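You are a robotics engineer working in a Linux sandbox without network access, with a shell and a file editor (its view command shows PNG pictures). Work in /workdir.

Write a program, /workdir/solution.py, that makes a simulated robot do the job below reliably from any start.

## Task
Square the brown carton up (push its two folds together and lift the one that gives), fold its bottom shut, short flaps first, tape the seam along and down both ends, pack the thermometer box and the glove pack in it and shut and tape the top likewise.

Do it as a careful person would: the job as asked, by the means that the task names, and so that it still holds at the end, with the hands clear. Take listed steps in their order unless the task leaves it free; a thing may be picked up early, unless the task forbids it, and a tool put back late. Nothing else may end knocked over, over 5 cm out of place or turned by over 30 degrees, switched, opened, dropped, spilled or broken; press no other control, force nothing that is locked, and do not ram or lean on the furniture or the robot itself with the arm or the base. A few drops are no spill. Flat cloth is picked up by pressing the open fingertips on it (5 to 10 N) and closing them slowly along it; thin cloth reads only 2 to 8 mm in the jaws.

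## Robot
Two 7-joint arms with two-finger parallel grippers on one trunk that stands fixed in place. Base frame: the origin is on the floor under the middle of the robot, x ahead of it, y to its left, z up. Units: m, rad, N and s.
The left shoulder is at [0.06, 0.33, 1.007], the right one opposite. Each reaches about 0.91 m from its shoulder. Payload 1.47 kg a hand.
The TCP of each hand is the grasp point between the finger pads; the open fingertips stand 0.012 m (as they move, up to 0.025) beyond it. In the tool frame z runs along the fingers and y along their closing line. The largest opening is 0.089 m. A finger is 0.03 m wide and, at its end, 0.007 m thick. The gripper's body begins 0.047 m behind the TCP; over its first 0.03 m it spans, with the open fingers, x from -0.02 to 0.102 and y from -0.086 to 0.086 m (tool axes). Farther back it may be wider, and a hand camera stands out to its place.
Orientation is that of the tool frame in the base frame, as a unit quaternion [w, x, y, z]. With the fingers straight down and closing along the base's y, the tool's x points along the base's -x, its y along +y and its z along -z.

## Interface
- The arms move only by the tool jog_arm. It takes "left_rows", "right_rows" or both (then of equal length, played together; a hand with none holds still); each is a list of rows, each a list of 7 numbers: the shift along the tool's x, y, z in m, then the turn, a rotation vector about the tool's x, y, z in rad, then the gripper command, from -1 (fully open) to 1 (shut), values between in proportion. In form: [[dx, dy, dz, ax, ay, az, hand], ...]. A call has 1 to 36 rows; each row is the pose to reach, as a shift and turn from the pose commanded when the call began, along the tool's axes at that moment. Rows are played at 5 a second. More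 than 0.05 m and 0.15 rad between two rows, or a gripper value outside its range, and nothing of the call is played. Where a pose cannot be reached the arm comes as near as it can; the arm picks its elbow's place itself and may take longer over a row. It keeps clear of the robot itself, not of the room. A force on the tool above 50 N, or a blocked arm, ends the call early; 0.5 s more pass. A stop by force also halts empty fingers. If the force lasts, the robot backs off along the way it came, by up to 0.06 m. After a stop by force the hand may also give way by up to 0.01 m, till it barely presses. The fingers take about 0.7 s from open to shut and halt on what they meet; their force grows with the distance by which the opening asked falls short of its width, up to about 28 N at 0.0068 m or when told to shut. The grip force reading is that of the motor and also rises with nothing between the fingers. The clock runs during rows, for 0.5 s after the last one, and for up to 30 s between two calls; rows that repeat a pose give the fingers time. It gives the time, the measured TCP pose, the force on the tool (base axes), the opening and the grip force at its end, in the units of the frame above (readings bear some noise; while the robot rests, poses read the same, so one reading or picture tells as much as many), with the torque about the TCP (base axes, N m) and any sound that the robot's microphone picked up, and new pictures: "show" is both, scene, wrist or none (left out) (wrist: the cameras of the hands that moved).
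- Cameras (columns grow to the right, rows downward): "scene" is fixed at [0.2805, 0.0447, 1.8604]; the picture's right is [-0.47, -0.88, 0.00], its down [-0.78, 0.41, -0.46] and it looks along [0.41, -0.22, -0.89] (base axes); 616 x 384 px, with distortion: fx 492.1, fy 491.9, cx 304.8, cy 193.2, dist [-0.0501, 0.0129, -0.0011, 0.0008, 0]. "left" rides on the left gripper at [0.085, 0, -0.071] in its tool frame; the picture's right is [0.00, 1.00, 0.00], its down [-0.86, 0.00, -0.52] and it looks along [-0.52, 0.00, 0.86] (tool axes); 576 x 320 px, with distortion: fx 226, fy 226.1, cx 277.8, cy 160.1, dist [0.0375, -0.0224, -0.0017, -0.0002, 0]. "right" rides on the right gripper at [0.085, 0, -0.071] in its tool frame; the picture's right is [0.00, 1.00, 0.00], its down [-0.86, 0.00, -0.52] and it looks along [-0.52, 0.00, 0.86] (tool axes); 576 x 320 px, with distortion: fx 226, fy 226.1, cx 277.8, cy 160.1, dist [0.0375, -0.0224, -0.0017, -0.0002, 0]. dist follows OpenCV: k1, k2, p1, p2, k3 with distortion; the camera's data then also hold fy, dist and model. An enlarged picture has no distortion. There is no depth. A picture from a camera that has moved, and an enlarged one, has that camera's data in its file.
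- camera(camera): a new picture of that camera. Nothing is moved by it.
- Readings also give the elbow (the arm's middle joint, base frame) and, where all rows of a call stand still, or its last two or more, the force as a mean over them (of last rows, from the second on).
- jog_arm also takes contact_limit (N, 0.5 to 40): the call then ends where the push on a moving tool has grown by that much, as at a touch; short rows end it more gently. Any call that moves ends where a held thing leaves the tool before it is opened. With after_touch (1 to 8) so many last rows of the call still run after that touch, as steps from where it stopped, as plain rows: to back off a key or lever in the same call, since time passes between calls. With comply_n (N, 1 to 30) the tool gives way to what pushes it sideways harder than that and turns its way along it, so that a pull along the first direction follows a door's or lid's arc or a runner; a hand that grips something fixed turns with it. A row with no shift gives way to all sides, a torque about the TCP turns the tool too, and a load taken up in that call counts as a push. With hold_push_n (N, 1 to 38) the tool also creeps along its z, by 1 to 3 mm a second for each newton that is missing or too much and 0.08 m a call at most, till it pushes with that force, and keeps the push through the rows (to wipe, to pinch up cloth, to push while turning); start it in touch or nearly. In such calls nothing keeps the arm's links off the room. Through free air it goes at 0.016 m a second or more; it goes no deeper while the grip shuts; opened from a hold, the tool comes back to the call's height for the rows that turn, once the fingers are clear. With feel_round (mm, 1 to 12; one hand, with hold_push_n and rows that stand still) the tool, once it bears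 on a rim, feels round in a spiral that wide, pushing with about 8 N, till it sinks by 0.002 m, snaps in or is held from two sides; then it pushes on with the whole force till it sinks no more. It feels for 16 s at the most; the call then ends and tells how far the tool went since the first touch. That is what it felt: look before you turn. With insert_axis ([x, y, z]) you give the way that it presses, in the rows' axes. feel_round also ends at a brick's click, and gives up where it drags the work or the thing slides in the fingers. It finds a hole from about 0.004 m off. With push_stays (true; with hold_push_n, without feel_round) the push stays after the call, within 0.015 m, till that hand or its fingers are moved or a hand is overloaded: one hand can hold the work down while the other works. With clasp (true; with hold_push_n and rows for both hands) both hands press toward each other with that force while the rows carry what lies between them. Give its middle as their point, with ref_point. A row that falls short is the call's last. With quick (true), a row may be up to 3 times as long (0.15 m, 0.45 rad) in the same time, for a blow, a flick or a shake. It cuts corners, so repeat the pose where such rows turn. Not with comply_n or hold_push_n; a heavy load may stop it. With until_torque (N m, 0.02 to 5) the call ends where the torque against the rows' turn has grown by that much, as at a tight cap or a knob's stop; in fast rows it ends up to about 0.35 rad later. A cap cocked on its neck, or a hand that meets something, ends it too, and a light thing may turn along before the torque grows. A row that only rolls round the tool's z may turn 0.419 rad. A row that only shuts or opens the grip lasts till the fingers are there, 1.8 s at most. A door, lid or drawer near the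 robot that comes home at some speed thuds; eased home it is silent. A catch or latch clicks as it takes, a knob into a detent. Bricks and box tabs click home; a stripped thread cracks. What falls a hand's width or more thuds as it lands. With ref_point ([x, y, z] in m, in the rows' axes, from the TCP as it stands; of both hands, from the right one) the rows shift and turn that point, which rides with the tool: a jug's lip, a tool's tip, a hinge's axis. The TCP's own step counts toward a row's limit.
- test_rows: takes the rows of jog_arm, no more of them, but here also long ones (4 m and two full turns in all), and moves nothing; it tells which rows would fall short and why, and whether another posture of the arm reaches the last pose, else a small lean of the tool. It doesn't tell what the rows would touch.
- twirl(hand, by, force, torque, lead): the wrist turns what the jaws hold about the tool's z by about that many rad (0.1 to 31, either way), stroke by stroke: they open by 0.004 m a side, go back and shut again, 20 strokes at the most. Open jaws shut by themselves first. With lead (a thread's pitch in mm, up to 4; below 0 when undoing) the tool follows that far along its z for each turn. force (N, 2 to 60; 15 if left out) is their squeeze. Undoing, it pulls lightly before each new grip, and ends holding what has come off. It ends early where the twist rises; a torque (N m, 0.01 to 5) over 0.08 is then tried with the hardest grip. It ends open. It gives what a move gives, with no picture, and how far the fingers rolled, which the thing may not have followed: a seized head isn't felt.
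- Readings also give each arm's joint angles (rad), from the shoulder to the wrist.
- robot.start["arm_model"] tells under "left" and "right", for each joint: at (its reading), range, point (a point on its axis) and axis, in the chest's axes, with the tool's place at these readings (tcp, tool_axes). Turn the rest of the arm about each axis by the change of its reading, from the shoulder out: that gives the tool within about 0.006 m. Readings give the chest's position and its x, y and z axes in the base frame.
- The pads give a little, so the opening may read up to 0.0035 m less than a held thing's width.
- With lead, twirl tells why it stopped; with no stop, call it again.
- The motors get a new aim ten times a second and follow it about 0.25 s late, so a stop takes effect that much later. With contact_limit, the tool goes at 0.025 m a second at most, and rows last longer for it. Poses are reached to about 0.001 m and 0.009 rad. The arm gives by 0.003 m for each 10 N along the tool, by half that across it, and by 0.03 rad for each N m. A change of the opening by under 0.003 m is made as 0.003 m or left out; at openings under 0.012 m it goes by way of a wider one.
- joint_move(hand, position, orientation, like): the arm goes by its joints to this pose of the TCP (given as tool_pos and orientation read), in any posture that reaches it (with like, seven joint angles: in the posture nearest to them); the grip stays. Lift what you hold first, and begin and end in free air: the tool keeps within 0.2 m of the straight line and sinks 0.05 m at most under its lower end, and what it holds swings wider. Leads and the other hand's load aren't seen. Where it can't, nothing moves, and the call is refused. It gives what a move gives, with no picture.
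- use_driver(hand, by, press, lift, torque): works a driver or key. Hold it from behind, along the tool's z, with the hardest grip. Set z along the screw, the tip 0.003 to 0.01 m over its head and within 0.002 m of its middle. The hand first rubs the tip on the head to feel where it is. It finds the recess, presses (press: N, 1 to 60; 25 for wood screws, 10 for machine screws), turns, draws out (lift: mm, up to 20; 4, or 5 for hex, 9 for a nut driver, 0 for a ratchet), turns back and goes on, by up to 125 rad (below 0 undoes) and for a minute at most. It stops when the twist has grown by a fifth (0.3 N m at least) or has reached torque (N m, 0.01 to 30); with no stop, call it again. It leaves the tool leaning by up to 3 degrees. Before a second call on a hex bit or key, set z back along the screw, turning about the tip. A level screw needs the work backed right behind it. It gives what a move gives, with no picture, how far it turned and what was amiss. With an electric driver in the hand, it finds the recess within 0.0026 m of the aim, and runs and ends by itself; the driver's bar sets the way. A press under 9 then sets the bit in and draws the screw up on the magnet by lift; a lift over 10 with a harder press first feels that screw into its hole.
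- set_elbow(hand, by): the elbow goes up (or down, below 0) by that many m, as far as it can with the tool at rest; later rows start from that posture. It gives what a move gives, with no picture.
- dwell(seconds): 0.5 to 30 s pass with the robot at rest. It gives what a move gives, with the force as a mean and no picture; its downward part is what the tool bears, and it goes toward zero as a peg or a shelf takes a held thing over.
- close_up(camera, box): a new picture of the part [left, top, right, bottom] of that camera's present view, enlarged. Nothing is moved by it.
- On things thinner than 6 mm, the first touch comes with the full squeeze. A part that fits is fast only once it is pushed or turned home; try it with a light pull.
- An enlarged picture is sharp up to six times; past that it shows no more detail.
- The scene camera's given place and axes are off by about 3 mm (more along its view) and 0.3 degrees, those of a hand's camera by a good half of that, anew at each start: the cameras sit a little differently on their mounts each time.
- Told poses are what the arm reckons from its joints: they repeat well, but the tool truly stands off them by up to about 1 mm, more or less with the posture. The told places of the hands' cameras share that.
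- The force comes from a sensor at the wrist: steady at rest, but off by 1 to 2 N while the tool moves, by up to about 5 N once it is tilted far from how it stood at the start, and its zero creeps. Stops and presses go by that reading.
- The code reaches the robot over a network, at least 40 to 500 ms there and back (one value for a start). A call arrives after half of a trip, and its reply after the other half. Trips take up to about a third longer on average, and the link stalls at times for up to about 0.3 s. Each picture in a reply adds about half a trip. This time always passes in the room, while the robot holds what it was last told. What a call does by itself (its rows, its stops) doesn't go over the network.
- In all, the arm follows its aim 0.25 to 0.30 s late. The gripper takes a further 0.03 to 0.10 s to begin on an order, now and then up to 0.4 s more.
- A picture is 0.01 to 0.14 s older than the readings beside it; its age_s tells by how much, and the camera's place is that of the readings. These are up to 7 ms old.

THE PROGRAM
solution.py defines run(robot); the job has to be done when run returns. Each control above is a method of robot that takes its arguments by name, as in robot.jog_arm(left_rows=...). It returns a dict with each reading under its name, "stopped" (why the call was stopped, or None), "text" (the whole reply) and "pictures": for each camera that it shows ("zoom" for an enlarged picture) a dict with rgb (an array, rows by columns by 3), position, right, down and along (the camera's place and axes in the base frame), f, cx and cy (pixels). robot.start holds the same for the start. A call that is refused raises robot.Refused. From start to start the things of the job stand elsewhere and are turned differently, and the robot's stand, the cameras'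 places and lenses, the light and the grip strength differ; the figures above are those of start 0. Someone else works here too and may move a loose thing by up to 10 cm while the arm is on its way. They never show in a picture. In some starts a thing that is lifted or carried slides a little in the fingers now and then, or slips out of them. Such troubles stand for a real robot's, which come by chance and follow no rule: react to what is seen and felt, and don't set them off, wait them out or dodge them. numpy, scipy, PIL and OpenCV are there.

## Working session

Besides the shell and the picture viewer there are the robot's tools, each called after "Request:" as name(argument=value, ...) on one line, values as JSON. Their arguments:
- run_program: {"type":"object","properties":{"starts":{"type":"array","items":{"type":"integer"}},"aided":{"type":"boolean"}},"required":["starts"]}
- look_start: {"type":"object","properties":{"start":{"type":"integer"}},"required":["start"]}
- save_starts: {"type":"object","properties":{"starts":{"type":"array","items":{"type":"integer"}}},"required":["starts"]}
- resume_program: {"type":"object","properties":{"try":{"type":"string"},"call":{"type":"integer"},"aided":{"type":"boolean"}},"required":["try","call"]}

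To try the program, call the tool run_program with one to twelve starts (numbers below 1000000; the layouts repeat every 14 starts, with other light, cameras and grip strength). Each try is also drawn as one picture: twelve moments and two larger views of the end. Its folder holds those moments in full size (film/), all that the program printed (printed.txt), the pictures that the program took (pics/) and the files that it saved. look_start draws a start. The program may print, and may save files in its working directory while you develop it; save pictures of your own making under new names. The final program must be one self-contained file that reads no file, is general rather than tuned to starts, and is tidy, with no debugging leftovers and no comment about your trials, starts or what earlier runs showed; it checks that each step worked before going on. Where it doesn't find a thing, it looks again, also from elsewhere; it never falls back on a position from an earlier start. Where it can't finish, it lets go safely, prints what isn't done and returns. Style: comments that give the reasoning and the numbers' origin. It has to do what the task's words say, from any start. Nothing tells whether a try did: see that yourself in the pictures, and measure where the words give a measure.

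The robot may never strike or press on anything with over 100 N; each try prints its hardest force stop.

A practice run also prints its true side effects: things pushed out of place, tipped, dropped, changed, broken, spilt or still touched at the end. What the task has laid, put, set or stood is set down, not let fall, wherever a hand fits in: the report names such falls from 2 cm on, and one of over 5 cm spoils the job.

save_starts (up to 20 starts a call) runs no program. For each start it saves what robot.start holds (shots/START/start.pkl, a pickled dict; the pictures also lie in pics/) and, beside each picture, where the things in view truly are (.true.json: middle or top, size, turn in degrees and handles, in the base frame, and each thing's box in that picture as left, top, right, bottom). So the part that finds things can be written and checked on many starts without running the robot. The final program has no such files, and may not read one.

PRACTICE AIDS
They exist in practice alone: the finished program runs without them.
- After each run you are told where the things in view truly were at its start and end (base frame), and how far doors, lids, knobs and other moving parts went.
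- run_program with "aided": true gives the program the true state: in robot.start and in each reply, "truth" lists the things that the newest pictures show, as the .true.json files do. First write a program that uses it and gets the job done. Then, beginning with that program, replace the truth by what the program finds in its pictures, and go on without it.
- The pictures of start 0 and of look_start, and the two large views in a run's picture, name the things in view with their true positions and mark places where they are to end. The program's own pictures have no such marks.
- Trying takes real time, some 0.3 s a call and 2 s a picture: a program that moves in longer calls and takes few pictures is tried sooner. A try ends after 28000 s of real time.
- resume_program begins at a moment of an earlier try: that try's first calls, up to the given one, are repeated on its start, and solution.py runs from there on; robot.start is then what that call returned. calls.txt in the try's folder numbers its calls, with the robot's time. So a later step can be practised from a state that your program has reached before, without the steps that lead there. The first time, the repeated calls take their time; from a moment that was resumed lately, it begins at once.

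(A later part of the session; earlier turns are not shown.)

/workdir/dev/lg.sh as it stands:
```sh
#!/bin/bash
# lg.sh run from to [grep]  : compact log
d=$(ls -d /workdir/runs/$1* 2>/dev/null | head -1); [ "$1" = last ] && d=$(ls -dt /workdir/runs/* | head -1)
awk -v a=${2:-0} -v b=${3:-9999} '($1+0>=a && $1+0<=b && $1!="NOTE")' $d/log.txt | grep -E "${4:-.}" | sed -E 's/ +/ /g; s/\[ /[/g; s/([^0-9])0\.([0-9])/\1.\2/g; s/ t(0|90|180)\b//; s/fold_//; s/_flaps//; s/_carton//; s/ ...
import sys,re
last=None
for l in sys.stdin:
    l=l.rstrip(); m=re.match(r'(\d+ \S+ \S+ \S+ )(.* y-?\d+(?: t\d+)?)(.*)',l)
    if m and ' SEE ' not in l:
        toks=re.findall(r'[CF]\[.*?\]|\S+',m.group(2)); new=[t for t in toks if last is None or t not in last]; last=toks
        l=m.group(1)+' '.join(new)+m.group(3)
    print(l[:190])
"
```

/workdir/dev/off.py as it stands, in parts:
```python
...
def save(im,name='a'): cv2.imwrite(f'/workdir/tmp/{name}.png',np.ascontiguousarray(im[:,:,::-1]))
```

```bash
cd /workdir; dev/lg.sh 057_start117 335 450; cat runs/057_start117/printed.txt
```

```text
335 right_flap:1098 [1,-5,0]4 [0,5,8]0 bB90 bT71 fB90 fT40 lB90 lT88 rB90 rT89 sk87 Th(.642,-.172,.747,-27,0) Gl(.643,-.171,.786,-27,0) C[.635 -.17 .772] y-27
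336 unpinch:954 [0,0,0]25 [0,4,7]0 fT39 Gl(.643,-.171,.786,-26,0)
337 unpinch:955 [0,-1,0]25 [-1,3,7]0 C[.636 -.17 .772]
338 right_flap:1101 [0,-1,0]40 [0,4,7]0 
339 right_flap:1101 [0,-1,0]40 [-1,4,7]0 
340 right_flap:1101 [0,0,0]40 [0,4,7]0 
341 right_flap:1101 [0,0,0]40 [-1,4,7]0 
342 right_flap:1102 [0,0,0]40 [0,3,7]0 
343 right_flap:1104 [1,-3,8]41 [-3,1,3]0 bT78 fT79 lT89
344 right_flap:1105 [2,-2,8]41 [-3,0,1]0 bT81 fT83 lT90
345 right_flap:1105 [2,-1,8]41 [0,-2,1]0 bT85 fT87 rT90
346 right_flap:1105 [2,-2,9]41 [-1,0,-1]0 bT88 fT90
347 right_flap:1105 [3,-1,12]41 [0,0,-1]0 
348 right_flap:1105 [4,-2,14]42 [-1,-1,-1]0 bT89
349 right_flap:1108 [4,-2,14]42 [0,-1,-2]0 Gun(.742,-.628,.749,23,0)
350 take:1305 [4,-2,14]42 [-1,0,-1]89 
351 take:1305 [3,-2,13]42 [0,0,0]89 
352 SEE 33 right gun [.662 -.677 .749] y23.4 | [[.662 -.68 .749]] 23.
353 take:1313 [4,-2,14]42 [0,0,0]60 
354 take:1313 [4,-2,14]42 [1,-1,1]60 
355 SEE 34 right gun [.666 -.682 .749] y23.0 | [[.662 -.68 .749]] 23.
356 take:1322 [3,-2,13]42 [0,-1,1]60 
357 take:1323 [4,-2,14]42 [0,-1,1]60 
358 take:1323 [3,-2,14]42 [0,-1,3]22 Gun(.743,-.630,.749,24,0)
359 fetch_gun:1115 [4,-2,14]42 [1,-1,-3]22 Gun(.742,-.630,.897,23,1)
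360 tape:1138 [3,-2,14]42 [0,-1,-5]22 Gun(.731,-.393,.951,17,92)
361 SEE 35 right held_gun [-0. .003 .002] rot-2.8
362 tape:1147 [2,-1,13]42 [0,-2,9]24 Gun(.777,-.292,.871,-126,75)
363 tape:1148 [3,-2,14]42 [0,-1,-1]22 Gun(.767,-.302,.869,-114,67)
364 tape:1150 [3,-2,14]42 [-1,-1,0]22 Gun(.761,-.299,.869,-113,67)
365 tape:1150 [3,-2,14]42 [-1,-1,0]22 Gun(.756,-.295,.869,-113,67)
366 tape:1150 [3,-2,14]42 [-2,-1,1]22 Gun(.751,-.294,.869,-112,67)
367 tape:1150 [3,-2,14]42 [-4,-1,1]22 Gun(.750,-.293,.870,-110,67)
368 tape:1150 [3,-2,14]42 [-4,-1,1]22 Gun(.749,-.292,.870,-108,67)
369 tape:1150 [3,-2,14]42 [-5,-1,0]22 Gun(.748,-.292,.871,-107,67)
370 tape:1152 [3,-2,14]42 [-4,0,-4]22 Gun(.748,-.292,.911,-107,67)
371 tape:1153 [3,-1,14]42 [-6,0,-4]23 Th(.641,-.173,.747,-27,0) Gl(.642,-.172,.786,-27,0) Gun(.742,-.289,.935,-102,68) C[.635 -.172 .772]
372 tape:1155 [3,-1,14]42 [-5,0,-1]23 Gun(.742,-.289,.930,-102,67)
373 tape:1155 [3,-1,14]42 [-5,0,-1]23 Gun(.741,-.290,.924,-103,67)
374 tape:1155 [3,-2,14]42 [-5,1,-1]23 Gun(.741,-.291,.918,-103,66)
375 tape:1155 [3,-2,14]42 [-5,2,0]23 Gun(.740,-.292,.913,-104,66)
376 release:1358 [0,0,4]40 [-3,1,-1]23 bT73 fT75 lT89 rT89 Th(.638,-.169,.747,-27,0) Gl(.639,-.167,.786,-26,0) Gun(.738,-.289,.911,-105,66) C[.632 -.168 .772]
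377 let_go:1367 [0,0,0]40 [-1,0,-3]22 bT52 fT53 Th(.632,-.160,.747,-27,0) Gl(.633,-.159,.786,-26,0) Gun(.734,-.285,.906,-111,67) C[.626 -.158 .772]
378 let_go:1367 [0,-1,0]40 [-1,0,-3]22 
379 set_down:1345 [0,0,0]40 [1,-1,-1]22 Gun(.806,-.602,.899,22,9) F[.655 -.093 .772]
380 set_down:1346 [0,0,0]40 [0,-1,-1]22 Gun(.805,-.601,.774,23,8)
381 set_down:1347 [0,-1,0]40 [1,0,-1]22 Gun(.805,-.601,.767,23,8) STOP  6 (right hand): the force on the to
382 set_down:1348 [0,-1,0]40 [0,0,3]48 Gun(.805,-.611,.749,24,0)
383 set_down:1349 [0,0,0]40 [1,-1,3]48 
384 let_go:1367 [0,-1,0]40 [0,1,1]48 bT52 lT89 sk87 C[.626 -.158 .772]
385 find:858 [0,-1,0]40 [0,1,1]89 
386 find:858 [0,0,0]40 [0,0,1]89 bB90 fB90 fT53 lB90 rT89
387 SEE 36 right carton [.624 -.156] y153.4 sk91 d.11 [54, 88, 51, 88] | bB90 bT52 fB90 fT53 lB90 lT89 rB90 rT89 sk87 C[.626 -.158 .772] y-27
387 TAPE -.090 .000 .88
387 TAPE -.060 .000 .76
387 TAPE -.030 .000 .03
387 TAPE .000 .000 -.17
387 TAPE .030 .000 .54
387 TAPE .060 .000 .77
387 TAPE .090 .000 .84
388 right_flap:1092 [0,0,0]40 [0,1,1]0 rB90
389 right_flap:1092 [0,0,0]40 [-1,0,0]0 Gun(.805,-.611,.749,24,0)
390 right_flap:1093 [0,0,0]40 [-1,0,0]0 
391 right_flap:1095 [0,0,0]40 [-1,3,6]0 bT75 Th(.635,-.156,.747,-25,0) Gl(.636,-.154,.786,-24,0) C[.628 -.154 .772] y-25
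392 right_flap:1101 [0,0,0]40 [-2,2,5]0 bT76
393 right_flap:1102 [0,0,0]40 [-2,2,6]0 
394 right_flap:1104 [2,-2,6]40 [-2,1,3]0 bT81 fT81
395 right_flap:1105 [3,-2,7]41 [-1,-1,2]0 bT85 fT85 lT90 rT90
396 right_flap:1105 [2,-1,9]41 [-1,0,0]0 bT88 fT89
397 right_flap:1105 [4,-2,12]41 [-1,0,0]0 bT89 fT90
398 right_flap:1105 [5,-3,14]42 [-1,0,0]0 
399 right_flap:1108 [5,-3,14]42 [0,0,0]0 bT90
400 take:1305 [4,-2,14]42 [0,0,0]89 
401 take:1305 [5,-3,14]42 [0,1,1]89 Gl(.636,-.155,.786,-24,0) Gun(.805,-.611,.749,24,0)
402 SEE 37 right gun [.725 -.662 .749] y24.0 | [[.727 -.665 .749]] 24.
403 take:1313 [5,-2,13]42 [0,1,1]60 
404 take:1313 [4,-2,14]41 [1,0,2]60 
405 SEE 38 right gun [.73 -.665 .749] y23.6 | [[.727 -.665 .749]] 24.
406 take:1322 [4,-2,13]41 [1,-1,2]60 
407 take:1323 [4,-2,13]41 [1,0,2]60 
408 take:1323 [4,-2,13]41 [0,-1,4]22 Gun(.806,-.613,.749,24,0)
409 fetch_gun:1115 [4,-2,14]41 [0,0,-1]22 Gun(.806,-.613,.898,24,1)
410 tape:1138 [4,-2,13]41 [0,0,-3]22 Gun(.722,-.374,.951,24,92)
411 SEE 39 right held_gun [-.001 .003 .001] rot-3.1
412 tape:1147 [3,-2,13]41 [0,0,-3]22 Gun(.791,-.244,.922,-62,89)
413 tape:1148 [4,-2,13]41 [0,-1,-3]22 Gun(.780,-.238,.922,-63,89)
414 tape:1150 [4,-2,13]41 [-2,0,0]22 Gun(.775,-.236,.922,-53,89)
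415 tape:1150 [4,-2,13]41 [-3,0,0]22 Gun(.772,-.234,.922,-35,89)
416 tape:1150 [4,-2,14]41 [-5,0,-1]22 Gun(.770,-.234,.923,-32,90) r
417 tape:1150 [4,-2,13]41 [-5,0,0]22 Gun(.769,-.233,.923,-32,90)
418 tape:1150 [4,-2,14]41 [-5,-1,-1]22 Gun(.769,-.233,.923,-31,90)
419 tape:1152 [4,-2,13]41 [-4,0,2]22 Gun(.769,-.232,.970,-31,90) rr
420 tape:1153 [3,-2,13]41 [0,0,0]22 Gun(.755,-.225,.987,-40,89) r
421 tape:1155 [4,-2,13]41 [0,0,0]22 Gun(.755,-.225,.981,-40,89)
422 tape:1155 [3,-2,13]41 [-1,0,7]22 Gun(.755,-.225,.980,-38,89)
423 tape:1155 [3,-2,13]41 [-1,0,7]22 
424 tape:1157 [3,-2,12]41 [-1,0,8]22 Gun(.668,-.181,.980,-34,90) rr
425 tape:1162 [0,1,0]40 [0,1,2]22 Gun(.668,-.181,.980,-36,90) STOP  4 (left hand): the held thing left
426 tape:1162 [0,0,0]40 [0,0,7]22 Gun(.667,-.181,.980,-31,90)
427 tape:1164 [0,0,-1]0 [-1,0,7]22 Gun(.668,-.181,.980,-32,90)
428 tape:1165 [0,0,0]0 [0,0,7]22 Gun(.667,-.181,.980,-32,90)
429 tape:1165 [0,0,-1]0 [0,0,7]22 
430 tape:1165 [0,0,0]0 [-1,0,7]22 
431 tape:1165 [0,0,0]0 [0,0,8]22 
432 tape:1166 [0,0,0]0 [0,0,7]22 
433 tape:1168 [-1,1,2]0 [0,0,7]22 
434 tape:1169 [5,0,12]0 [0,0,7]22 
435 tape:1169 [6,0,14]0 [-1,0,7]22 C[.629 -.154 .772]
436 tape:1169 [8,-1,17]0 [-1,0,7]22 Gun(.667,-.181,.980,-31,90)
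437 tape:1173 [7,0,16]0 [0,0,10]22 Gun(.507,-.101,.974,-27,90) C[.629 -.155 .772] rrrrr
438 tape:1173 [7,-1,17]0 [1,0,7]22 Gun(.463,-.079,.966,-27,90) r
439 tape:1175 [7,-1,17]0 [1,0,2]22 Gun(.442,-.068,.952,-27,90) C[.629 -.156 .772]
440 tape:1178 [7,-1,17]0 [0,0,0]22 Gun(.449,-.071,.952,-27,90)
441 tape:1178 [6,0,16]0 [2,0,0]22 Th(.636,-.157,.747,-25,0) Gl(.637,-.155,.786,-24,0) Gun(.455,-.074,.951,-27,90)
442 tape:1178 [2,0,15]0 [4,0,0]22 Th(.637,-.157,.747,-25,0) Gl(.638,-.156,.786,-24,0) Gun(.458,-.075,.950,-27,89) C[.63 -.156 .772] r
443 tape:1178 [1,0,15]0 [5,0,0]22 Gun(.459,-.076,.950,-27,89) C[.631 -.156 .772]
444 tape:1180 [1,0,15]0 [4,0,0]22 Gun(.459,-.076,.909,-27,89) r
445 tape:1181 [1,1,14]0 [5,1,0]22 Th(.638,-.157,.747,-25,0) Gl(.639,-.156,.786,-24,0) Gun(.486,-.090,.922,-27,89) snap
446 tape:1182 [1,1,15]0 [0,0,-1]22 Gun(.461,-.078,.924,-27,90)
447 tape:1183 [2,0,15]0 [-1,0,-2]22 Gun(.577,-.248,1.027,-34,90)
448 tape:1184 [0,0,0]0 [-1,0,-2]22 Th(.636,-.155,.747,-24,0) Gl(.637,-.154,.786,-24,0) Gun(.577,-.248,1.027,-37,90) C[.629 -.154 .772] y-24
449 shut:1014 [-1,0,0]0 [-1,0,-2]22 Gun(.577,-.247,1.026,-40,90)
450 set_down:1345 [-1,0,0]0 [0,0,-1]22 Gun(.746,-.628,.901,22,1) F[.656 -.087 .772]
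While trying to shut and tape its top: the right hand finds nothing firm to press on 375 f:1454 shut:1012 tape:1155
STEPS 108 207s 250 287 314 464s 464
```

```bash
cd /workdir; for d in runs/054* runs/057*; do echo -n "$(basename $d) "; awk '/SEE.*carton.*d0.17/ && !f {f=1; print $0}' $d/log.txt | sed -E 's/ +/ /g' | cut -c1-110 | tr '\n' ' '; awk '/SEE.*carton.*d0.17/{f=1} f && /pinch/ {n++; if (n==2) print $3,$4}' $d/log.txt; done
```

```text
054_start100 51 SEE 6 right carton [ 0.574 -0.17 ] y153.9 sk40 d0.17 [1, 0, -2, 2] | sk41 C[ 0.57 -0.169 0.841] y154 t90 [1,0,3]32 [0,0,0]32
054_start104 51 SEE 6 right carton [ 0.571 -0.172] y154.6 sk40 d0.17 [0, -1, 0, 2] | sk41 C[ 0.571 -0.169 0.841] y154 t90 [1,0,4]32 [0,0,0]32
054_start105 52 SEE 6 right carton [ 0.574 -0.173] y154.2 sk40 d0.17 [-1, -1, -1, 0] | sk41 C[ 0.572 -0.169 0.841] y154 t90 [1,-2,2]32 [0,0,0]32
054_start106 51 SEE 6 right carton [ 0.57 -0.169] y154.1 sk39 d0.17 [-3, -3, 0, 0] | sk39 C[ 0.568 -0.168 0.841] y154 t90 [1,0,3]32 [-1,0,-1]32
054_start107 51 SEE 6 right carton [ 0.598 -0.171] y154.0 sk39 d0.17 [0, -2, -1, 2] | sk40 C[ 0.597 -0.168 0.841] y154 t90 [0,0,4]32 [0,0,0]32
054_start108 51 SEE 6 right carton [ 0.567 -0.17 ] y153.8 sk38 d0.17 [-1, -1, -2, 1] | sk40 C[ 0.57 -0.168 0.841] y154 t90 [-1,0,2]32 [0,-1,0]32
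054_start109 52 SEE 6 right carton [ 0.569 -0.172] y154.2 sk39 d0.17 [-1, -2, -1, 1] | sk40 C[ 0.57 -0.168 0.841] y154 t90 [1,1,3]32 [0,0,0]32
054_start110 51 SEE 6 right carton [ 0.581 -0.178] y153.5 sk40 d0.17 [1, -1, -2, 0] | sk41 C[ 0.58 -0.177 0.841] y153 t90 [-1,0,3]32 [0,0,-1]32
054_start98 51 SEE 6 right carton [ 0.57 -0.171] y154.0 sk39 d0.17 [0, -1, 0, 1] | sk39 C[ 0.57 -0.169 0.841] y154 t90 [-1,1,3]32 [0,0,0]32
054_start99 51 SEE 6 right carton [ 0.567 -0.168] y154.3 sk40 d0.17 [2, 0, 0, 1] | sk40 C[ 0.568 -0.168 0.841] y154 t90 [1,0,3]32 [2,-1,1]32
057_start111 53 SEE 6 right carton [ 0.598 -0.17 ] y154.1 sk40 d0.17 [2, -1, -1, 3] | sk40 C[ 0.595 -0.167 0.841] y154 t90 [1,0,3]32 [0,0,0]32
057_start112 51 SEE 6 right carton [ 0.57 -0.169] y154.2 sk39 d0.17 [0, -1, -1, 0] | sk38 C[ 0.569 -0.169 0.841] y154 t90 [1,-2,4]32 [-1,0,0]32
057_start113 51 SEE 6 right carton [ 0.572 -0.171] y153.8 sk40 d0.17 [1, -1, -1, 3] | sk41 C[ 0.57 -0.167 0.841] y154 t90 [0,1,3]33 [0,0,0]31
057_start114 52 SEE 6 right carton [ 0.573 -0.174] y153.7 sk39 d0.17 [-1, -1, 0, 1] | sk39 C[ 0.571 -0.17 0.841] y154 t90 [1,-1,2]32 [0,0,0]32
057_start115 51 SEE 6 right carton [ 0.572 -0.172] y154.2 sk39 d0.17 [-1, -1, 0, 0] | sk39 C[ 0.57 -0.17 0.841] y154 t90 [-1,0,2]32 [0,1,-1]32
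057_start116 51 SEE 6 right carton [ 0.575 -0.173] y153.9 sk40 d0.17 [0, -1, -1, 2] | sk40 C[ 0.572 -0.17 0.841] y154 t90 [2,1,2]32 [0,0,-1]32
057_start117 51 SEE 6 right carton [ 0.593 -0.164] y154.8 sk37 d0.17 [0, -3, -2, 3] | sk40 C[ 0.59 -0.164 0.841] y154 t90 [0,0,3]32 [1,0,2]32
057_start118 51 SEE 6 right carton [ 0.565 -0.165] y157.6 sk40 d0.17 [-1, -1, 2, 0] | sk40 C[ 0.564 -0.164 0.841] y157 t90 [2,0,2]32 [0,0,0]32
057_start119 51 SEE 6 right carton [ 0.574 -0.174] y154.0 sk38 d0.17 [0, -1, -1, 1] | sk39 C[ 0.571 -0.172 0.841] y154 t90 [1,0,3]32 [0,0,0]32
057_start120 52 SEE 6 right carton [ 0.572 -0.173] y154.3 sk38 d0.17 [-2, -2, 0, 1] | sk38 C[ 0.57 -0.17 0.841] y154 t90 [0,-1,4]32 [0,0,0]32
057_start121 51 SEE 6 right carton [ 0.594 -0.168] y154.1 sk41 d0.17 [0, -1, -1, 1] | sk40 C[ 0.596 -0.167 0.841] y154 t90 [1,-1,2]32 [1,2,1]32
057_start122 51 SEE 6 right carton [ 0.574 -0.173] y154.2 sk40 d0.17 [2, -2, -1, 3] | sk40 C[ 0.57 -0.168 0.841] y154 t90 [0,1,3]32 [-1,0,0]32
```

```bash
cd /workdir; dev/lg.sh 057_start120 262 325; cat runs/057_start120/printed.txt; dev/lg.sh 057_start116 225 290 'SEE|STOP|pull'
```

```text
262 put_in:1277 [0,0,-1]63 [0,0,0]89 bB90 bT-23 fB90 fT-22 lB90 rB90 sk87 Th(.612,-.191,.747,-23,0) Gl(.709,.128,.739,-3,0) Gun(.738,-.561,.749,-5,0) C[.606 -.188 .772] y-23
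263 put_in:1278 [0,0,-1]20 [0,0,0]89 
264 put_in:1279 [0,0,-1]20 [0,0,0]89 
265 find:857 [1,0,-1]20 [0,0,0]89 
266 find:858 [1,0,-1]20 [0,0,0]89 bB90 fB90 fT-22 lB90 rB90
267 SEE 24 right carton [.609 -.189] y156.8 sk92 d.11 [-23, 0, -23, 1] | bB90 bT-23 fB90 fT-22 lB90 rB90 sk87 C[.606 -.188 .772] y-23
268 find:858 [1,0,-1]20 [0,0,0]89 
269 SEE 25 right carton [.609 -.189] y156.8 sk92 d.11 [-23, 0, -23, 1] | bB90 bT-23 fB90 fT-22 lB90 rB90 sk87 C[.606 -.188 .772] y-23
270 put_in:1251 [0,0,-1]20 [0,0,0]89 
271 take:1305 [0,0,-1]89 [0,0,0]89 
272 take:1305 [1,0,-1]89 [0,0,0]89 fB90 fT-22 lB90
273 SEE 26 left pack [.697 .127 .72 ] y-2.8 | [.709 .128 .739] -3.
274 take:1313 [1,0,-1]78 [0,0,0]89 
275 take:1313 [0,0,-1]78 [0,0,0]89 F[.631 -.12 .772]
276 SEE 27 left pack [.712 .127 .72 ] y-2.6 | [.709 .128 .739] -3.
277 take:1322 [0,0,-1]78 [0,0,0]89 rB90
278 take:1323 [0,0,-1]78 [0,0,0]89 
279 take:1323 [1,0,0]53 [0,0,0]89 Gl(.709,.127,.739,-3,0)
280 put_in:1260 [0,-1,-2]53 [0,0,0]89 Gl(.705,.127,.782,-3,12)
281 find:858 [0,0,-2]53 [0,0,0]89 Gl(.706,.127,.782,-3,12)
282 SEE 28 right carton [.609 -.19 ] y156.8 sk92 d.11 [-23, -1, -23, 1] | bT-23 fB90 fT-22 lB90 sk87 F[.631 -.12 .772] y-23
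283 put_in:1262 [0,-1,-2]53 [0,0,0]89 
284 put_in:1266 [0,-1,-2]53 [0,0,0]89 bB90 fT-17 rB90 Th(.567,-.251,.747,-49,0) Gl(.610,-.190,.919,-24,6) C[.564 -.246 .772] y-49
285 SEE 29 left held_pack -.008
286 put_in:1274 [0,-1,0]53 [0,0,0]89 fT-23 Gl(.619,-.190,.908,-23,0) STOP  7 (left hand): the force on the too
287 put_in:1274 [0,-1,-1]53 [0,0,0]89 fT-22 Gl(.611,-.191,.920,-24,1)
288 set_down:1345 [0,0,-2]53 [0,0,0]89 Gl(.611,-.192,.920,-24,1)
289 set_down:1346 [0,0,-2]53 [0,0,0]89 Gl(.710,.126,.749,-3,1)
290 set_down:1347 [0,0,-1]53 [0,0,0]89 Gl(.711,.126,.739,-3,1) STOP  6 (left hand): the force on the too
291 set_down:1348 [0,0,-1]78 [0,0,0]89 Gl(.709,.126,.739,-3,0)
292 set_down:1349 [0,-1,-1]78 [0,0,0]89 
293 let_go:1367 [0,0,-1]78 [0,0,0]89 bB90 rB90
294 find:858 [0,0,-1]78 [0,0,0]89 fB90 lB90
295 SEE 30 right carton [.566 -.247] y131.2 sk91 d.11 [-22, 0, -23, 0] | bB90 bT-23 fB90 fT-22 lB90 rB90 sk87 C[.564 -.246 .772] y-49
296 put_in:1251 [0,0,-1]78 [0,0,0]89 
297 take:1305 [0,0,-1]89 [0,0,0]89 
298 take:1305 [1,0,-1]89 [0,0,0]89 lB90
299 SEE 31 left pack [.697 .125 .72 ] y-3.0 | [.709 .126 .739] -3.
300 take:1313 [1,0,-1]78 [0,0,0]89 
301 take:1313 [0,0,0]78 [0,0,0]89 
302 SEE 32 left pack [.712 .125 .72 ] y-2.8 | [.709 .126 .739] -3.
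303 take:1322 [0,0,-1]78 [0,0,0]89 fB90
304 take:1323 [0,0,-1]78 [0,0,0]89 
305 take:1323 [0,-1,-1]53 [0,0,0]89 Gl(.710,.125,.739,-3,0)
306 put_in:1260 [1,0,-2]53 [0,0,0]89 Gl(.710,.125,.799,-3,0)
307 find:858 [0,0,-2]53 [0,0,0]89 
308 SEE 33 right carton [.566 -.248] y131.1 sk91 d.11 [-23, 0, -23, 0] | bT-23 fB90 fT-22 sk87 C[.564 -.246 .772] y-49
309 put_in:1262 [0,0,-2]53 [0,0,0]89 
310 put_in:1266 [0,0,-1]53 [0,0,0]89 bB90 lB90 rB90 Gl(.567,-.250,.935,-49,0) Gun(.738,-.561,.749,-5,0)
311 SEE 34 left held_pack 0.
312 put_in:1274 [0,0,-1]53 [0,0,0]89 Gl(.567,-.250,.797,-49,0)
313 put_in:1275 [0,0,0]53 [0,0,0]89 Gl(.568,-.250,.786,-49,0) STOP  7 (left hand): the force on the too
314 put_in:1276 [0,0,0]60 [0,0,0]89 
315 put_in:1277 [0,0,-1]60 [0,0,0]89 
316 put_in:1278 [0,0,0]20 [0,0,0]89 
317 put_in:1279 [0,0,0]20 [0,0,0]89 
318 find:857 [0,0,-1]20 [0,0,0]89 
319 find:858 [0,0,-1]20 [0,0,0]89 fB90 lB90
320 SEE 35 right carton [.566 -.247] y131.2 sk91 d.11 [-23, 1, -23, 0] | bB90 bT-23 fB90 fT-22 lB90 rB90 sk87 C[.564 -.246 .772] y-49
321 find:858 [0,0,-1]20 [0,0,0]89 
322 SEE 36 right carton [.566 -.247] y131.2 sk91 d.11 [-23, 0, -23, 0] | bB90 bT-23 fB90 fT-22 lB90 rB90 sk87 C[.564 -.246 .772] y-49
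323 set_square:988 [0,0,-1]20 [0,0,0]32 
324 set_square:988 [0,0,-1]20 [0,0,0]32 
325 set_square:988 [0,0,-1]32 [0,0,0]32 
While trying to pack the glove pack: something is in the way 287 f:1454 <lambda>:839 put_in:1274
STEPS 109 206s 231 267 320 435ss 435
225 SEE 19 left pack [.646 .008 .72 ] y4.3 | [.649 .009 .74 ] 4.
226 pull_clear:1335 [-1,0,0]78 [0,0,0]0 bT-23 fB90 fT-23 lB90 sk87 Th(.649,.009,.740,4,0) Gl(.721,.098,.739,6,0) C[.6 -.182 .772] y-23
227 pull_clear:1335 [0,0,0]78 [0,0,0]0 bB90 rB90 F[.625 -.115 .772]
228 pull_clear:1336 [0,0,0]78 [0,0,0]0 C[.6 -.182 .772]
229 pull_clear:1338 [0,0,0]78 [0,0,0]0 
230 pull_clear:1338 [0,0,0]78 [0,0,0]0 
231 pull_clear:1338 [-1,0,2]78 [0,0,0]0 
232 pull_clear:1338 [1,0,5]78 [0,0,0]0 
233 pull_clear:1338 [2,0,7]79 [0,0,0]0 
234 pull_clear:1339 [-1,0,6]78 [0,0,0]0 Th(.647,.037,.740,4,0) Gl(.722,.099,.739,5,0)
235 pull_clear:1340 [0,0,0]78 [0,0,0]0 Th(.647,.038,.740,4,0) Gl(.721,.100,.739,5,0)
238 SEE 20 left pack [.638 .035 .72 ] y3.9 | [.647 .038 .74 ] 4.
241 SEE 21 left pack [.647 .038 .72 ] y4.1 | [.647 .038 .74 ] 4.
248 SEE 22 right carton [.601 -.184] y156.8 sk92 d.11 [-23, 0, -22, 1] | bB90 bT-23 fB90 fT-23 lB90 rB90 sk87 F[.625 -.115 .772] y-23
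251 SEE 23 left held_pack -.004
254 put_in:1275 [0,-1,0]56 [0,0,0]89 bT-23 Th(.609,-.188,.756,-26,0) Gl(.729,.097,.739,2,0) Gun(.783,-.516,.749,11,0) C[.599 -.183 .772] STOP  5 (left hand): the force on the too
261 SEE 24 right carton [.6 -.185] y156.9 sk92 d.11 [-23, 0, -22, 2] | bB90 bT-23 fB90 fT-23 lB90 rB90 sk87 C[.598 -.182 .772] y-23
263 SEE 25 right carton [.6 -.184] y157.0 sk92 d.11 [-22, 1, -23, 2] | bB90 bT-23 fB90 fT-23 lB90 rB90 sk87 C[.598 -.182 .772] y-23
267 SEE 26 left pack [.716 .094 .72 ] y2.4 | [.729 .097 .739] 2.
270 SEE 27 left pack [.728 .097 .72 ] y2.8 | [.729 .097 .739] 2.
276 SEE 28 right carton [.6 -.185] y156.9 sk92 d.11 [-23, 0, -22, 2] | bT-23 fB90 fT-23 sk87 F[.623 -.115 .772] y-23
279 SEE 29 left held_pack -.001
281 put_in:1275 [0,0,0]53 [0,0,0]89 Th(.606,-.189,.747,-24,0) Gl(.606,-.187,.786,-23,0) C[.598 -.182 .772] STOP  7 (left hand): the force on the too
288 SEE 30 right carton [.599 -.185] y156.8 sk92 d.11 [-23, 0, -21, 2] | bB90 bT-23 fB90 fT-23 lB90 rB90 sk87 C[.598 -.182 .772] y-23
290 SEE 31 right carton [.599 -.184] y157.0 sk92 d.11 [-22, 1, -23, 1] | bB90 bT-23 fB90 fT-23 lB90 rB90 sk87 C[.598 -.182 .772] y-23
```

```bash
cd /workdir; grep -H "While" runs/05[3-7]*/printed.txt | sed -E 's/runs\/|\/printed.txt//g; s/While trying to //' | cut -c1-200; for d in runs/054* runs/057*; do echo -n "$(basename $d) "; grep held_gun $d/log.txt | sed -E 's/ +/ /g; s/.*held_gun//' | tr '\n' ' '; echo; done
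```

```text
054_start104:shut and tape its top: something is in the way 308 f:1434 shut:991 set_square:974
054_start104:shut and tape its top: something is in the way 321 f:1434 shut:991 set_square:974
054_start110:shut and tape its bottom: the tape gun has slipped out of the right hand 135 f:1434 shut:997 tape:1123
057_start111:shut and tape its top: the tape gun has slipped out of the right hand 326 f:1454 shut:1012 tape:1138
057_start114:shut and tape its bottom: the tape gun has slipped out of the right hand 154 f:1454 shut:1011 fetch_gun:1115
057_start115:square the carton up: something is in the way 58 f:1454 square_up:872 set_square:989
057_start115:square the carton up: something is in the way 71 f:1454 square_up:872 set_square:989
057_start115:square the carton up: something is in the way 84 f:1454 square_up:872 set_square:989
057_start117:shut and tape its top: the right hand finds nothing firm to press on 375 f:1454 shut:1012 tape:1155
057_start120:pack the glove pack: something is in the way 287 f:1454 <lambda>:839 put_in:1274
054_start100  [ 0.001 -0. 0.002] rot-1.8  [0.001 0. 0.002] rot-1.6 
054_start104  [0. 0. 0.002] rot-4.0  [ 0. -0.001 0.001] rot-3.7 
054_start105  [-0. -0.001 0.001] rot-1.2  [ 0.002 -0. 0. ] rot-0.1 
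054_start106  [ 0.001 0.001 -0. ] rot-0.3  [-0.001 0.001 0. ] rot0.3 
054_start107  [-0. 0.001 0. ] rot-2.1  [0. 0.001 0. ] rot-2.6 
054_start108  [ 0. 0. -0.001] rot-0.3  [-0.002 -0.001 -0.001] rot-0.4 
054_start109  [ 0. -0.001 -0. ] rot-0.7  [ 0. -0.001 -0. ] rot-0.6 
054_start110  [ 0. -0. -0.] rot-0.9  [-0.001 0. 0. ] rot-0.8 
054_start98  [0.001 0. 0. ] rot-1.2  [0. 0. 0.001] rot-0.9 
054_start99  [0. 0. 0.003] rot-0.9  [0. 0. 0.002] rot-1.7 
057_start111  [-0.005 0. 0.002] rot-2.9  [-0.001 0. 0.001] rot-1.5 
057_start112  [0. 0. 0.] rot-2.5  [0.002 0.002 0. ] rot-2.4 
057_start113  [-0.003 0.001 0.001] rot-3.2  [-0.002 0.001 0.001] rot-3.3 
057_start114  [-0. -0.002 -0. ] rot-3.1  [-0. -0.002 -0. ] rot-3.2 
057_start115  [ 0.001 -0.001 0. ] rot-1.1  [ 0.001 -0.001 0. ] rot-0.6 
057_start116  [-0. -0.001 0.002] rot-0.9  [-0.001 -0.001 0.001] rot-1.6 
057_start117  [-0.002 0.003 0.002] rot-2.2  [-0. 0.003 0.002] rot-2.8  [-0.001 0.003 0.001] rot-3.1 
057_start118  [-0.002 0. 0.001] rot-3.5  [-0.002 0.001 0. ] rot-4.5 
057_start119  [ 0.001 -0.001 0.001] rot-1.7  [ 0.001 -0.001 0.001] rot-1.4 
057_start120  [-0.001 -0. 0.001] rot-3.9  [ 0. -0. -0.] rot-4.0 
057_start121  [ 0.001 -0.001 0.001] rot-0.7  [ 0. -0.001 0.001] rot-0.6 
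057_start122  [-0.002 -0.001 0.001] rot-1.8  [-0.001 -0.001 0.001] rot-2.1 
```

```bash
cd /workdir; dev/lg.sh 054_start110 130 150 'Gun|gun'; dev/lg.sh 057_start111 322 345 'Gun|gun';  dev/lg.sh 057_start114 150 170 'Gun|gun'; grep -n "Gun" runs/053_start1/log.txt | grep -oE "^[0-9]+:[0-9]+ \S+|Gun\(.*\)|STOP.*" | paste -sd' ' | sed -E 's/ ([0-9]+:[0-9]+ )/\n\1/g' | awk '{k=$3; if (k!=p) print; p=k}' | head -20
```

```text
130 take:1302 [2,-1,12]41 [0,-3,0]60 bB90 fB90 lB90 sk87 Th(.717,-.010,.740,-5,0) Gl(.607,.127,.739,5,0) Gun(.760,-.622,.749,28,0) C[.601 -.183 .841] y156
131 take:1303 [2,-1,12]41 [0,-3,0]60 
132 take:1303 [2,-1,12]41 [0,-3,0]22 
133 fetch_gun:1100 [2,-1,12]41 [0,-3,-4]22 Gun(.760,-.622,.899,28,1)
134 tape:1123 [2,-1,6]40 [0,-3,0]0 bB85 fB87 Gun(.705,-.532,.749,0,0) STOP  11 (right hand): the held thing lef
135 tape:1123 [1,0,16]41 [0,-3,0]0 bB90 fB90
136 release:1338 [-1,1,4]40 [0,-3,0]0 bB75 fB77 lB89 C[.601 -.182 .842] y155
137 let_go:1347 [0,0,0]40 [0,-3,0]0 bB52 fB53 sk88 C[.599 -.182 .841] STOP  3 (left hand): the held thing left
138 let_go:1347 [0,0,0]40 [0,-3,0]0 
139 let_go:1347 [0,0,0]40 [0,-3,0]0 
145 right_flap:1077 [0,0,0]40 [1,-2,0]0 rB89
146 right_flap:1078 [0,0,0]40 [0,-2,0]0 
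147 right_flap:1080 [0,0,0]40 [1,1,7]0 bB76 bT-2 fB52 fT2 C[.603 -.176 .841] y156
148 right_flap:1086 [0,0,0]40 [1,0,6]0 bB77 fT3 lB88
149 right_flap:1087 [0,0,0]40 [1,0,6]0 
150 right_flap:1089 [1,-2,5]40 [0,1,4]0 bB82 fB83 lB90 C[.602 -.178 .841]
322 take:1323 [3,-2,12]41 [0,0,0]60 bB90 bT89 fB90 fT90 lB90 lT90 rT90 sk87 Th(.627,-.183,.747,-22,0) Gl(.626,-.182,.786,-23,0) Gun(.768,-.545,.749,18,0) C[.626 -.18 .772] y-22
323 take:1323 [3,-2,12]41 [-1,1,0]22 Gun(.769,-.545,.749,18,0)
324 fetch_gun:1115 [4,-2,12]41 [0,0,-4]22 Gun(.769,-.544,.898,18,1)
325 tape:1138 [2,-1,6]41 [0,1,0]0 bT84 fT86 Gun(.806,-.556,.749,35,0) thud STOP  3 (right hand): the held thing left
326 tape:1138 [4,-2,17]42 [0,1,0]0 bT89 fT90
327 release:1358 [0,0,3]40 [0,1,0]0 bT73 fT75 lT89 rT89 Th(.625,-.181,.747,-22,0) Gl(.624,-.181,.786,-23,0) C[.623 -.18 .772] y-23 STOP  5 (left hand): the held thing left
328 let_go:1367 [0,0,0]40 [0,1,0]0 bT52 fT53 C[.622 -.18 .772]
329 let_go:1367 [0,0,0]40 [0,0,0]0 
335 right_flap:1092 [0,0,0]40 [0,0,0]0 fB90 lB90 lT89 rB90
336 right_flap:1093 [0,0,0]40 [0,0,0]0 
337 right_flap:1095 [0,0,0]40 [1,4,6]0 bT75 Th(.627,-.178,.747,-21,0) Gl(.625,-.178,.786,-21,0) C[.625 -.176 .772] y-21
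338 right_flap:1101 [0,0,0]40 [0,3,5]0 bT76 fT52 Gl(.625,-.177,.786,-21,0)
339 right_flap:1102 [0,0,0]40 [1,3,5]0 
340 right_flap:1104 [2,-3,5]40 [-1,1,3]0 bT81 fT82 lT90
341 right_flap:1105 [1,-2,8]40 [0,0,1]0 bT85 fT86 rT90
342 right_flap:1105 [2,-2,9]41 [0,1,0]0 bT88 fT90
343 right_flap:1105 [4,-3,12]41 [0,1,0]0 bT89 Gl(.625,-.178,.786,-21,0)
344 right_flap:1105 [5,-3,14]41 [0,1,0]0 bT90
345 right_flap:1108 [5,-4,14]42 [0,0,0]0 
150 take:1322 [1,-1,12]41 [-1,0,0]60 bB89 fB90 lB90 sk87 Th(.753,.037,.740,-5,0) Gl(.705,.138,.739,-2,0) Gun(.801,-.551,.749,4,0) C[.598 -.184 .841] y156
151 take:1323 [1,-1,13]41 [-1,0,0]60 bB90
152 take:1323 [1,-1,12]41 [-2,0,2]22 Gun(.801,-.548,.749,4,0)
153 fetch_gun:1115 [1,-1,6]40 [-1,0,0]0 bB85 fB87 Gun(.798,-.557,.749,8,0) STOP  6 (right hand): the held thing left
154 fetch_gun:1115 [3,-1,16]41 [-1,0,0]0 bB90 fB90 C[.598 -.185 .841]
155 release:1358 [-1,1,4]40 [-1,0,0]0 bB76 fB78 lB89 sk88 C[.596 -.183 .843] y155
156 let_go:1367 [0,0,0]40 [-1,0,0]0 bB52 fB53 lB88 C[.594 -.182 .841] STOP  3 (left hand): the held thing left
157 let_go:1367 [0,0,0]40 [-1,0,0]0 
158 let_go:1367 [0,0,0]40 [-1,0,0]0 
164 right_flap:1092 [0,1,0]40 [0,0,0]0 fB53 rB88
165 right_flap:1093 [0,1,0]40 [0,0,0]0 
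```

View /workdir/runs/057_start117/film.png

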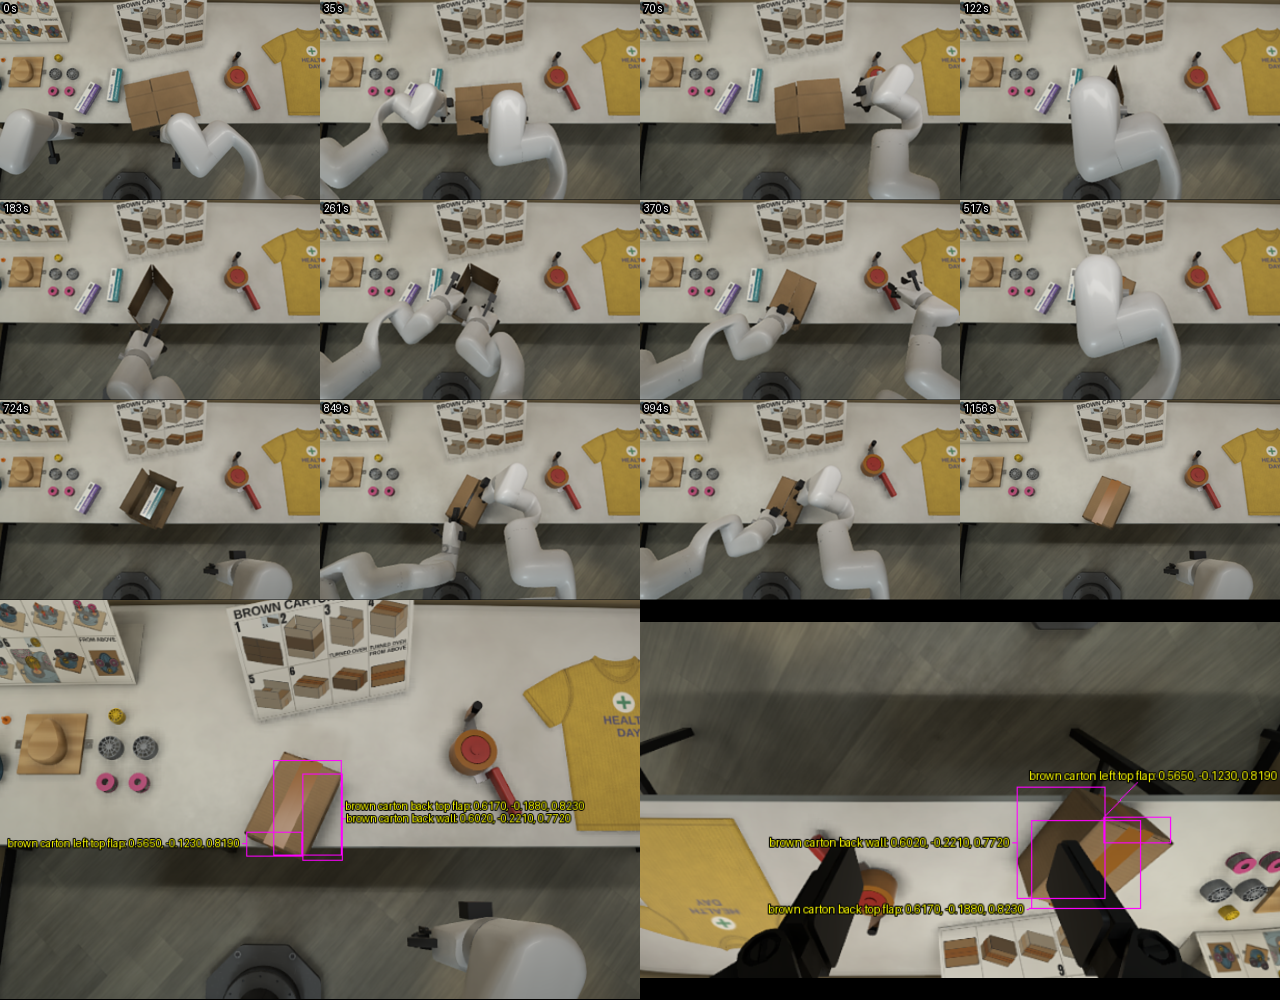

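```bash
cd /workdir; for s in 115 116 118 119 120 121 122; do echo $s; dev/lg.sh 057_start$s 0 999 'tape:11(78|80|81|82)' | grep -B1 -A1 snap | sed -E 's/(Th|Gl)\([^)]*\) ?//g' | tail -4; done
```

```text
115
391 tape:1178 [1,0,15]0 [5,1,0]22 Gun(.428,-.110,.945,-23,90)
392 tape:1180 [1,0,15]0 [5,0,0]22 Gun(.428,-.110,.904,-23,90) C[.601 -.184 .772] rsnap, r
393 tape:1181 [-1,1,14]0 [6,1,2]22 Gun(.455,-.122,.915,-23,90) snap
394 tape:1182 [-1,1,14]0 [0,-1,0]22 Gun(.432,-.114,.919,-23,90)
116
365 tape:1178 [1,0,14]0 [6,1,0]22 Gun(.426,-.110,.945,-23,90)
366 tape:1180 [0,1,14]0 [5,0,0]22 Gun(.426,-.110,.904,-23,90) rsnap, r
367 tape:1181 [0,0,14]0 [5,0,0]22 Gun(.454,-.122,.917,-23,90) C[.601 -.18 .772] snap
368 tape:1182 [0,0,14]0 [0,0,0]22 Gun(.430,-.113,.920,-23,90)
118
373 tape:1178 [1,0,14]0 [5,0,0]22 Gun(.436,-.107,.947,-25,89)
374 tape:1180 [0,1,14]0 [6,0,0]22 Gun(.436,-.107,.906,-25,89) rsnap, r
375 tape:1181 [0,1,14]0 [5,-1,0]22 Gun(.464,-.118,.919,-25,89) C[.611 -.175 .772] y-22 snap
376 tape:1182 [0,1,14]0 [0,0,0]22 Gun(.440,-.109,.921,-26,89)
119
372 tape:1178 [1,0,13]0 [5,1,0]22 Gun(.434,-.115,.946,-22,90) C[.61 -.184 .772]
373 tape:1180 [1,0,14]0 [5,0,0]22 Gun(.434,-.115,.905,-22,90) rsnap, r
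374 tape:1181 [0,0,13]0 [6,1,1]22 Gun(.462,-.126,.916,-22,90) snap
375 tape:1182 [0,0,13]0 [0,0,0]22 Gun(.440,-.118,.920,-22,90)
120
414 tape:1178 [2,-1,15]0 [5,0,0]22 Gun(.435,-.111,.943,-27,89)
415 tape:1180 [2,0,15]0 [5,0,0]22 Gun(.436,-.111,.902,-27,89) rsnap, r
416 tape:1181 [1,0,15]0 [8,1,4]22 Gun(.462,-.124,.916,-28,89) C[.606 -.192 .772] snap
417 tape:1182 [1,0,14]0 [0,0,0]22 Gun(.444,-.116,.917,-28,89)
121
372 tape:1178 [1,0,15]0 [5,0,1]22 Gun(.466,-.111,.947,-25,90) C[.637 -.19 .772] r
373 tape:1180 [1,0,14]0 [5,0,1]22 Gun(.466,-.112,.906,-25,90) rsnap, r
374 tape:1181 [-1,0,14]0 [5,0,1]22 Gun(.493,-.125,.918,-24,90) C[.638 -.19 .772] snap
375 tape:1182 [-1,0,14]0 [0,0,0]22 Gun(.467,-.112,.921,-24,91)
122
355 tape:1178 [1,0,14]0 [5,1,0]22 Gun(.432,-.115,.946,-21,91) C[.606 -.188 .772] y-22 r
356 tape:1180 [0,0,14]0 [5,0,0]22 Gun(.433,-.115,.905,-21,91) rsnap, r
357 tape:1181 [0,0,14]0 [6,1,1]22 Gun(.460,-.126,.917,-21,91) snap
358 tape:1182 [0,0,14]0 [0,0,0]22 Gun(.435,-.117,.921,-21,91)
```

```bash
cd /workdir; ls runs/057_start115/pics | tail -8; ls runs/057_start117/pics | tail -6; python3 - <<'E'
from PIL import Image
import glob
ims=[]
for r in ('057_start115','057_start117'):
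    fs=sorted(glob.glob(f'/workdir/runs/{r}/pics/*.png'))[-2:]
    ims+= [Image.open(f).crop((130,20,450,240)).resize((640,440),Image.LANCZOS) for f in fs]
M=Image.new('RGB',(1280,880))
for i,im in enumerate(ims): M.paste(im,((i%2)*640,(i//2)*440))
M.save('/workdir/tmp/a.png')
E
```

```text
412_right.json
412_right.png
460_right.json
460_right.png
462_right.json
462_right.png
466_left.json
466_left.png
512_right.json
512_right.png
514_right.json
514_right.png
518_left.json
518_left.png
```

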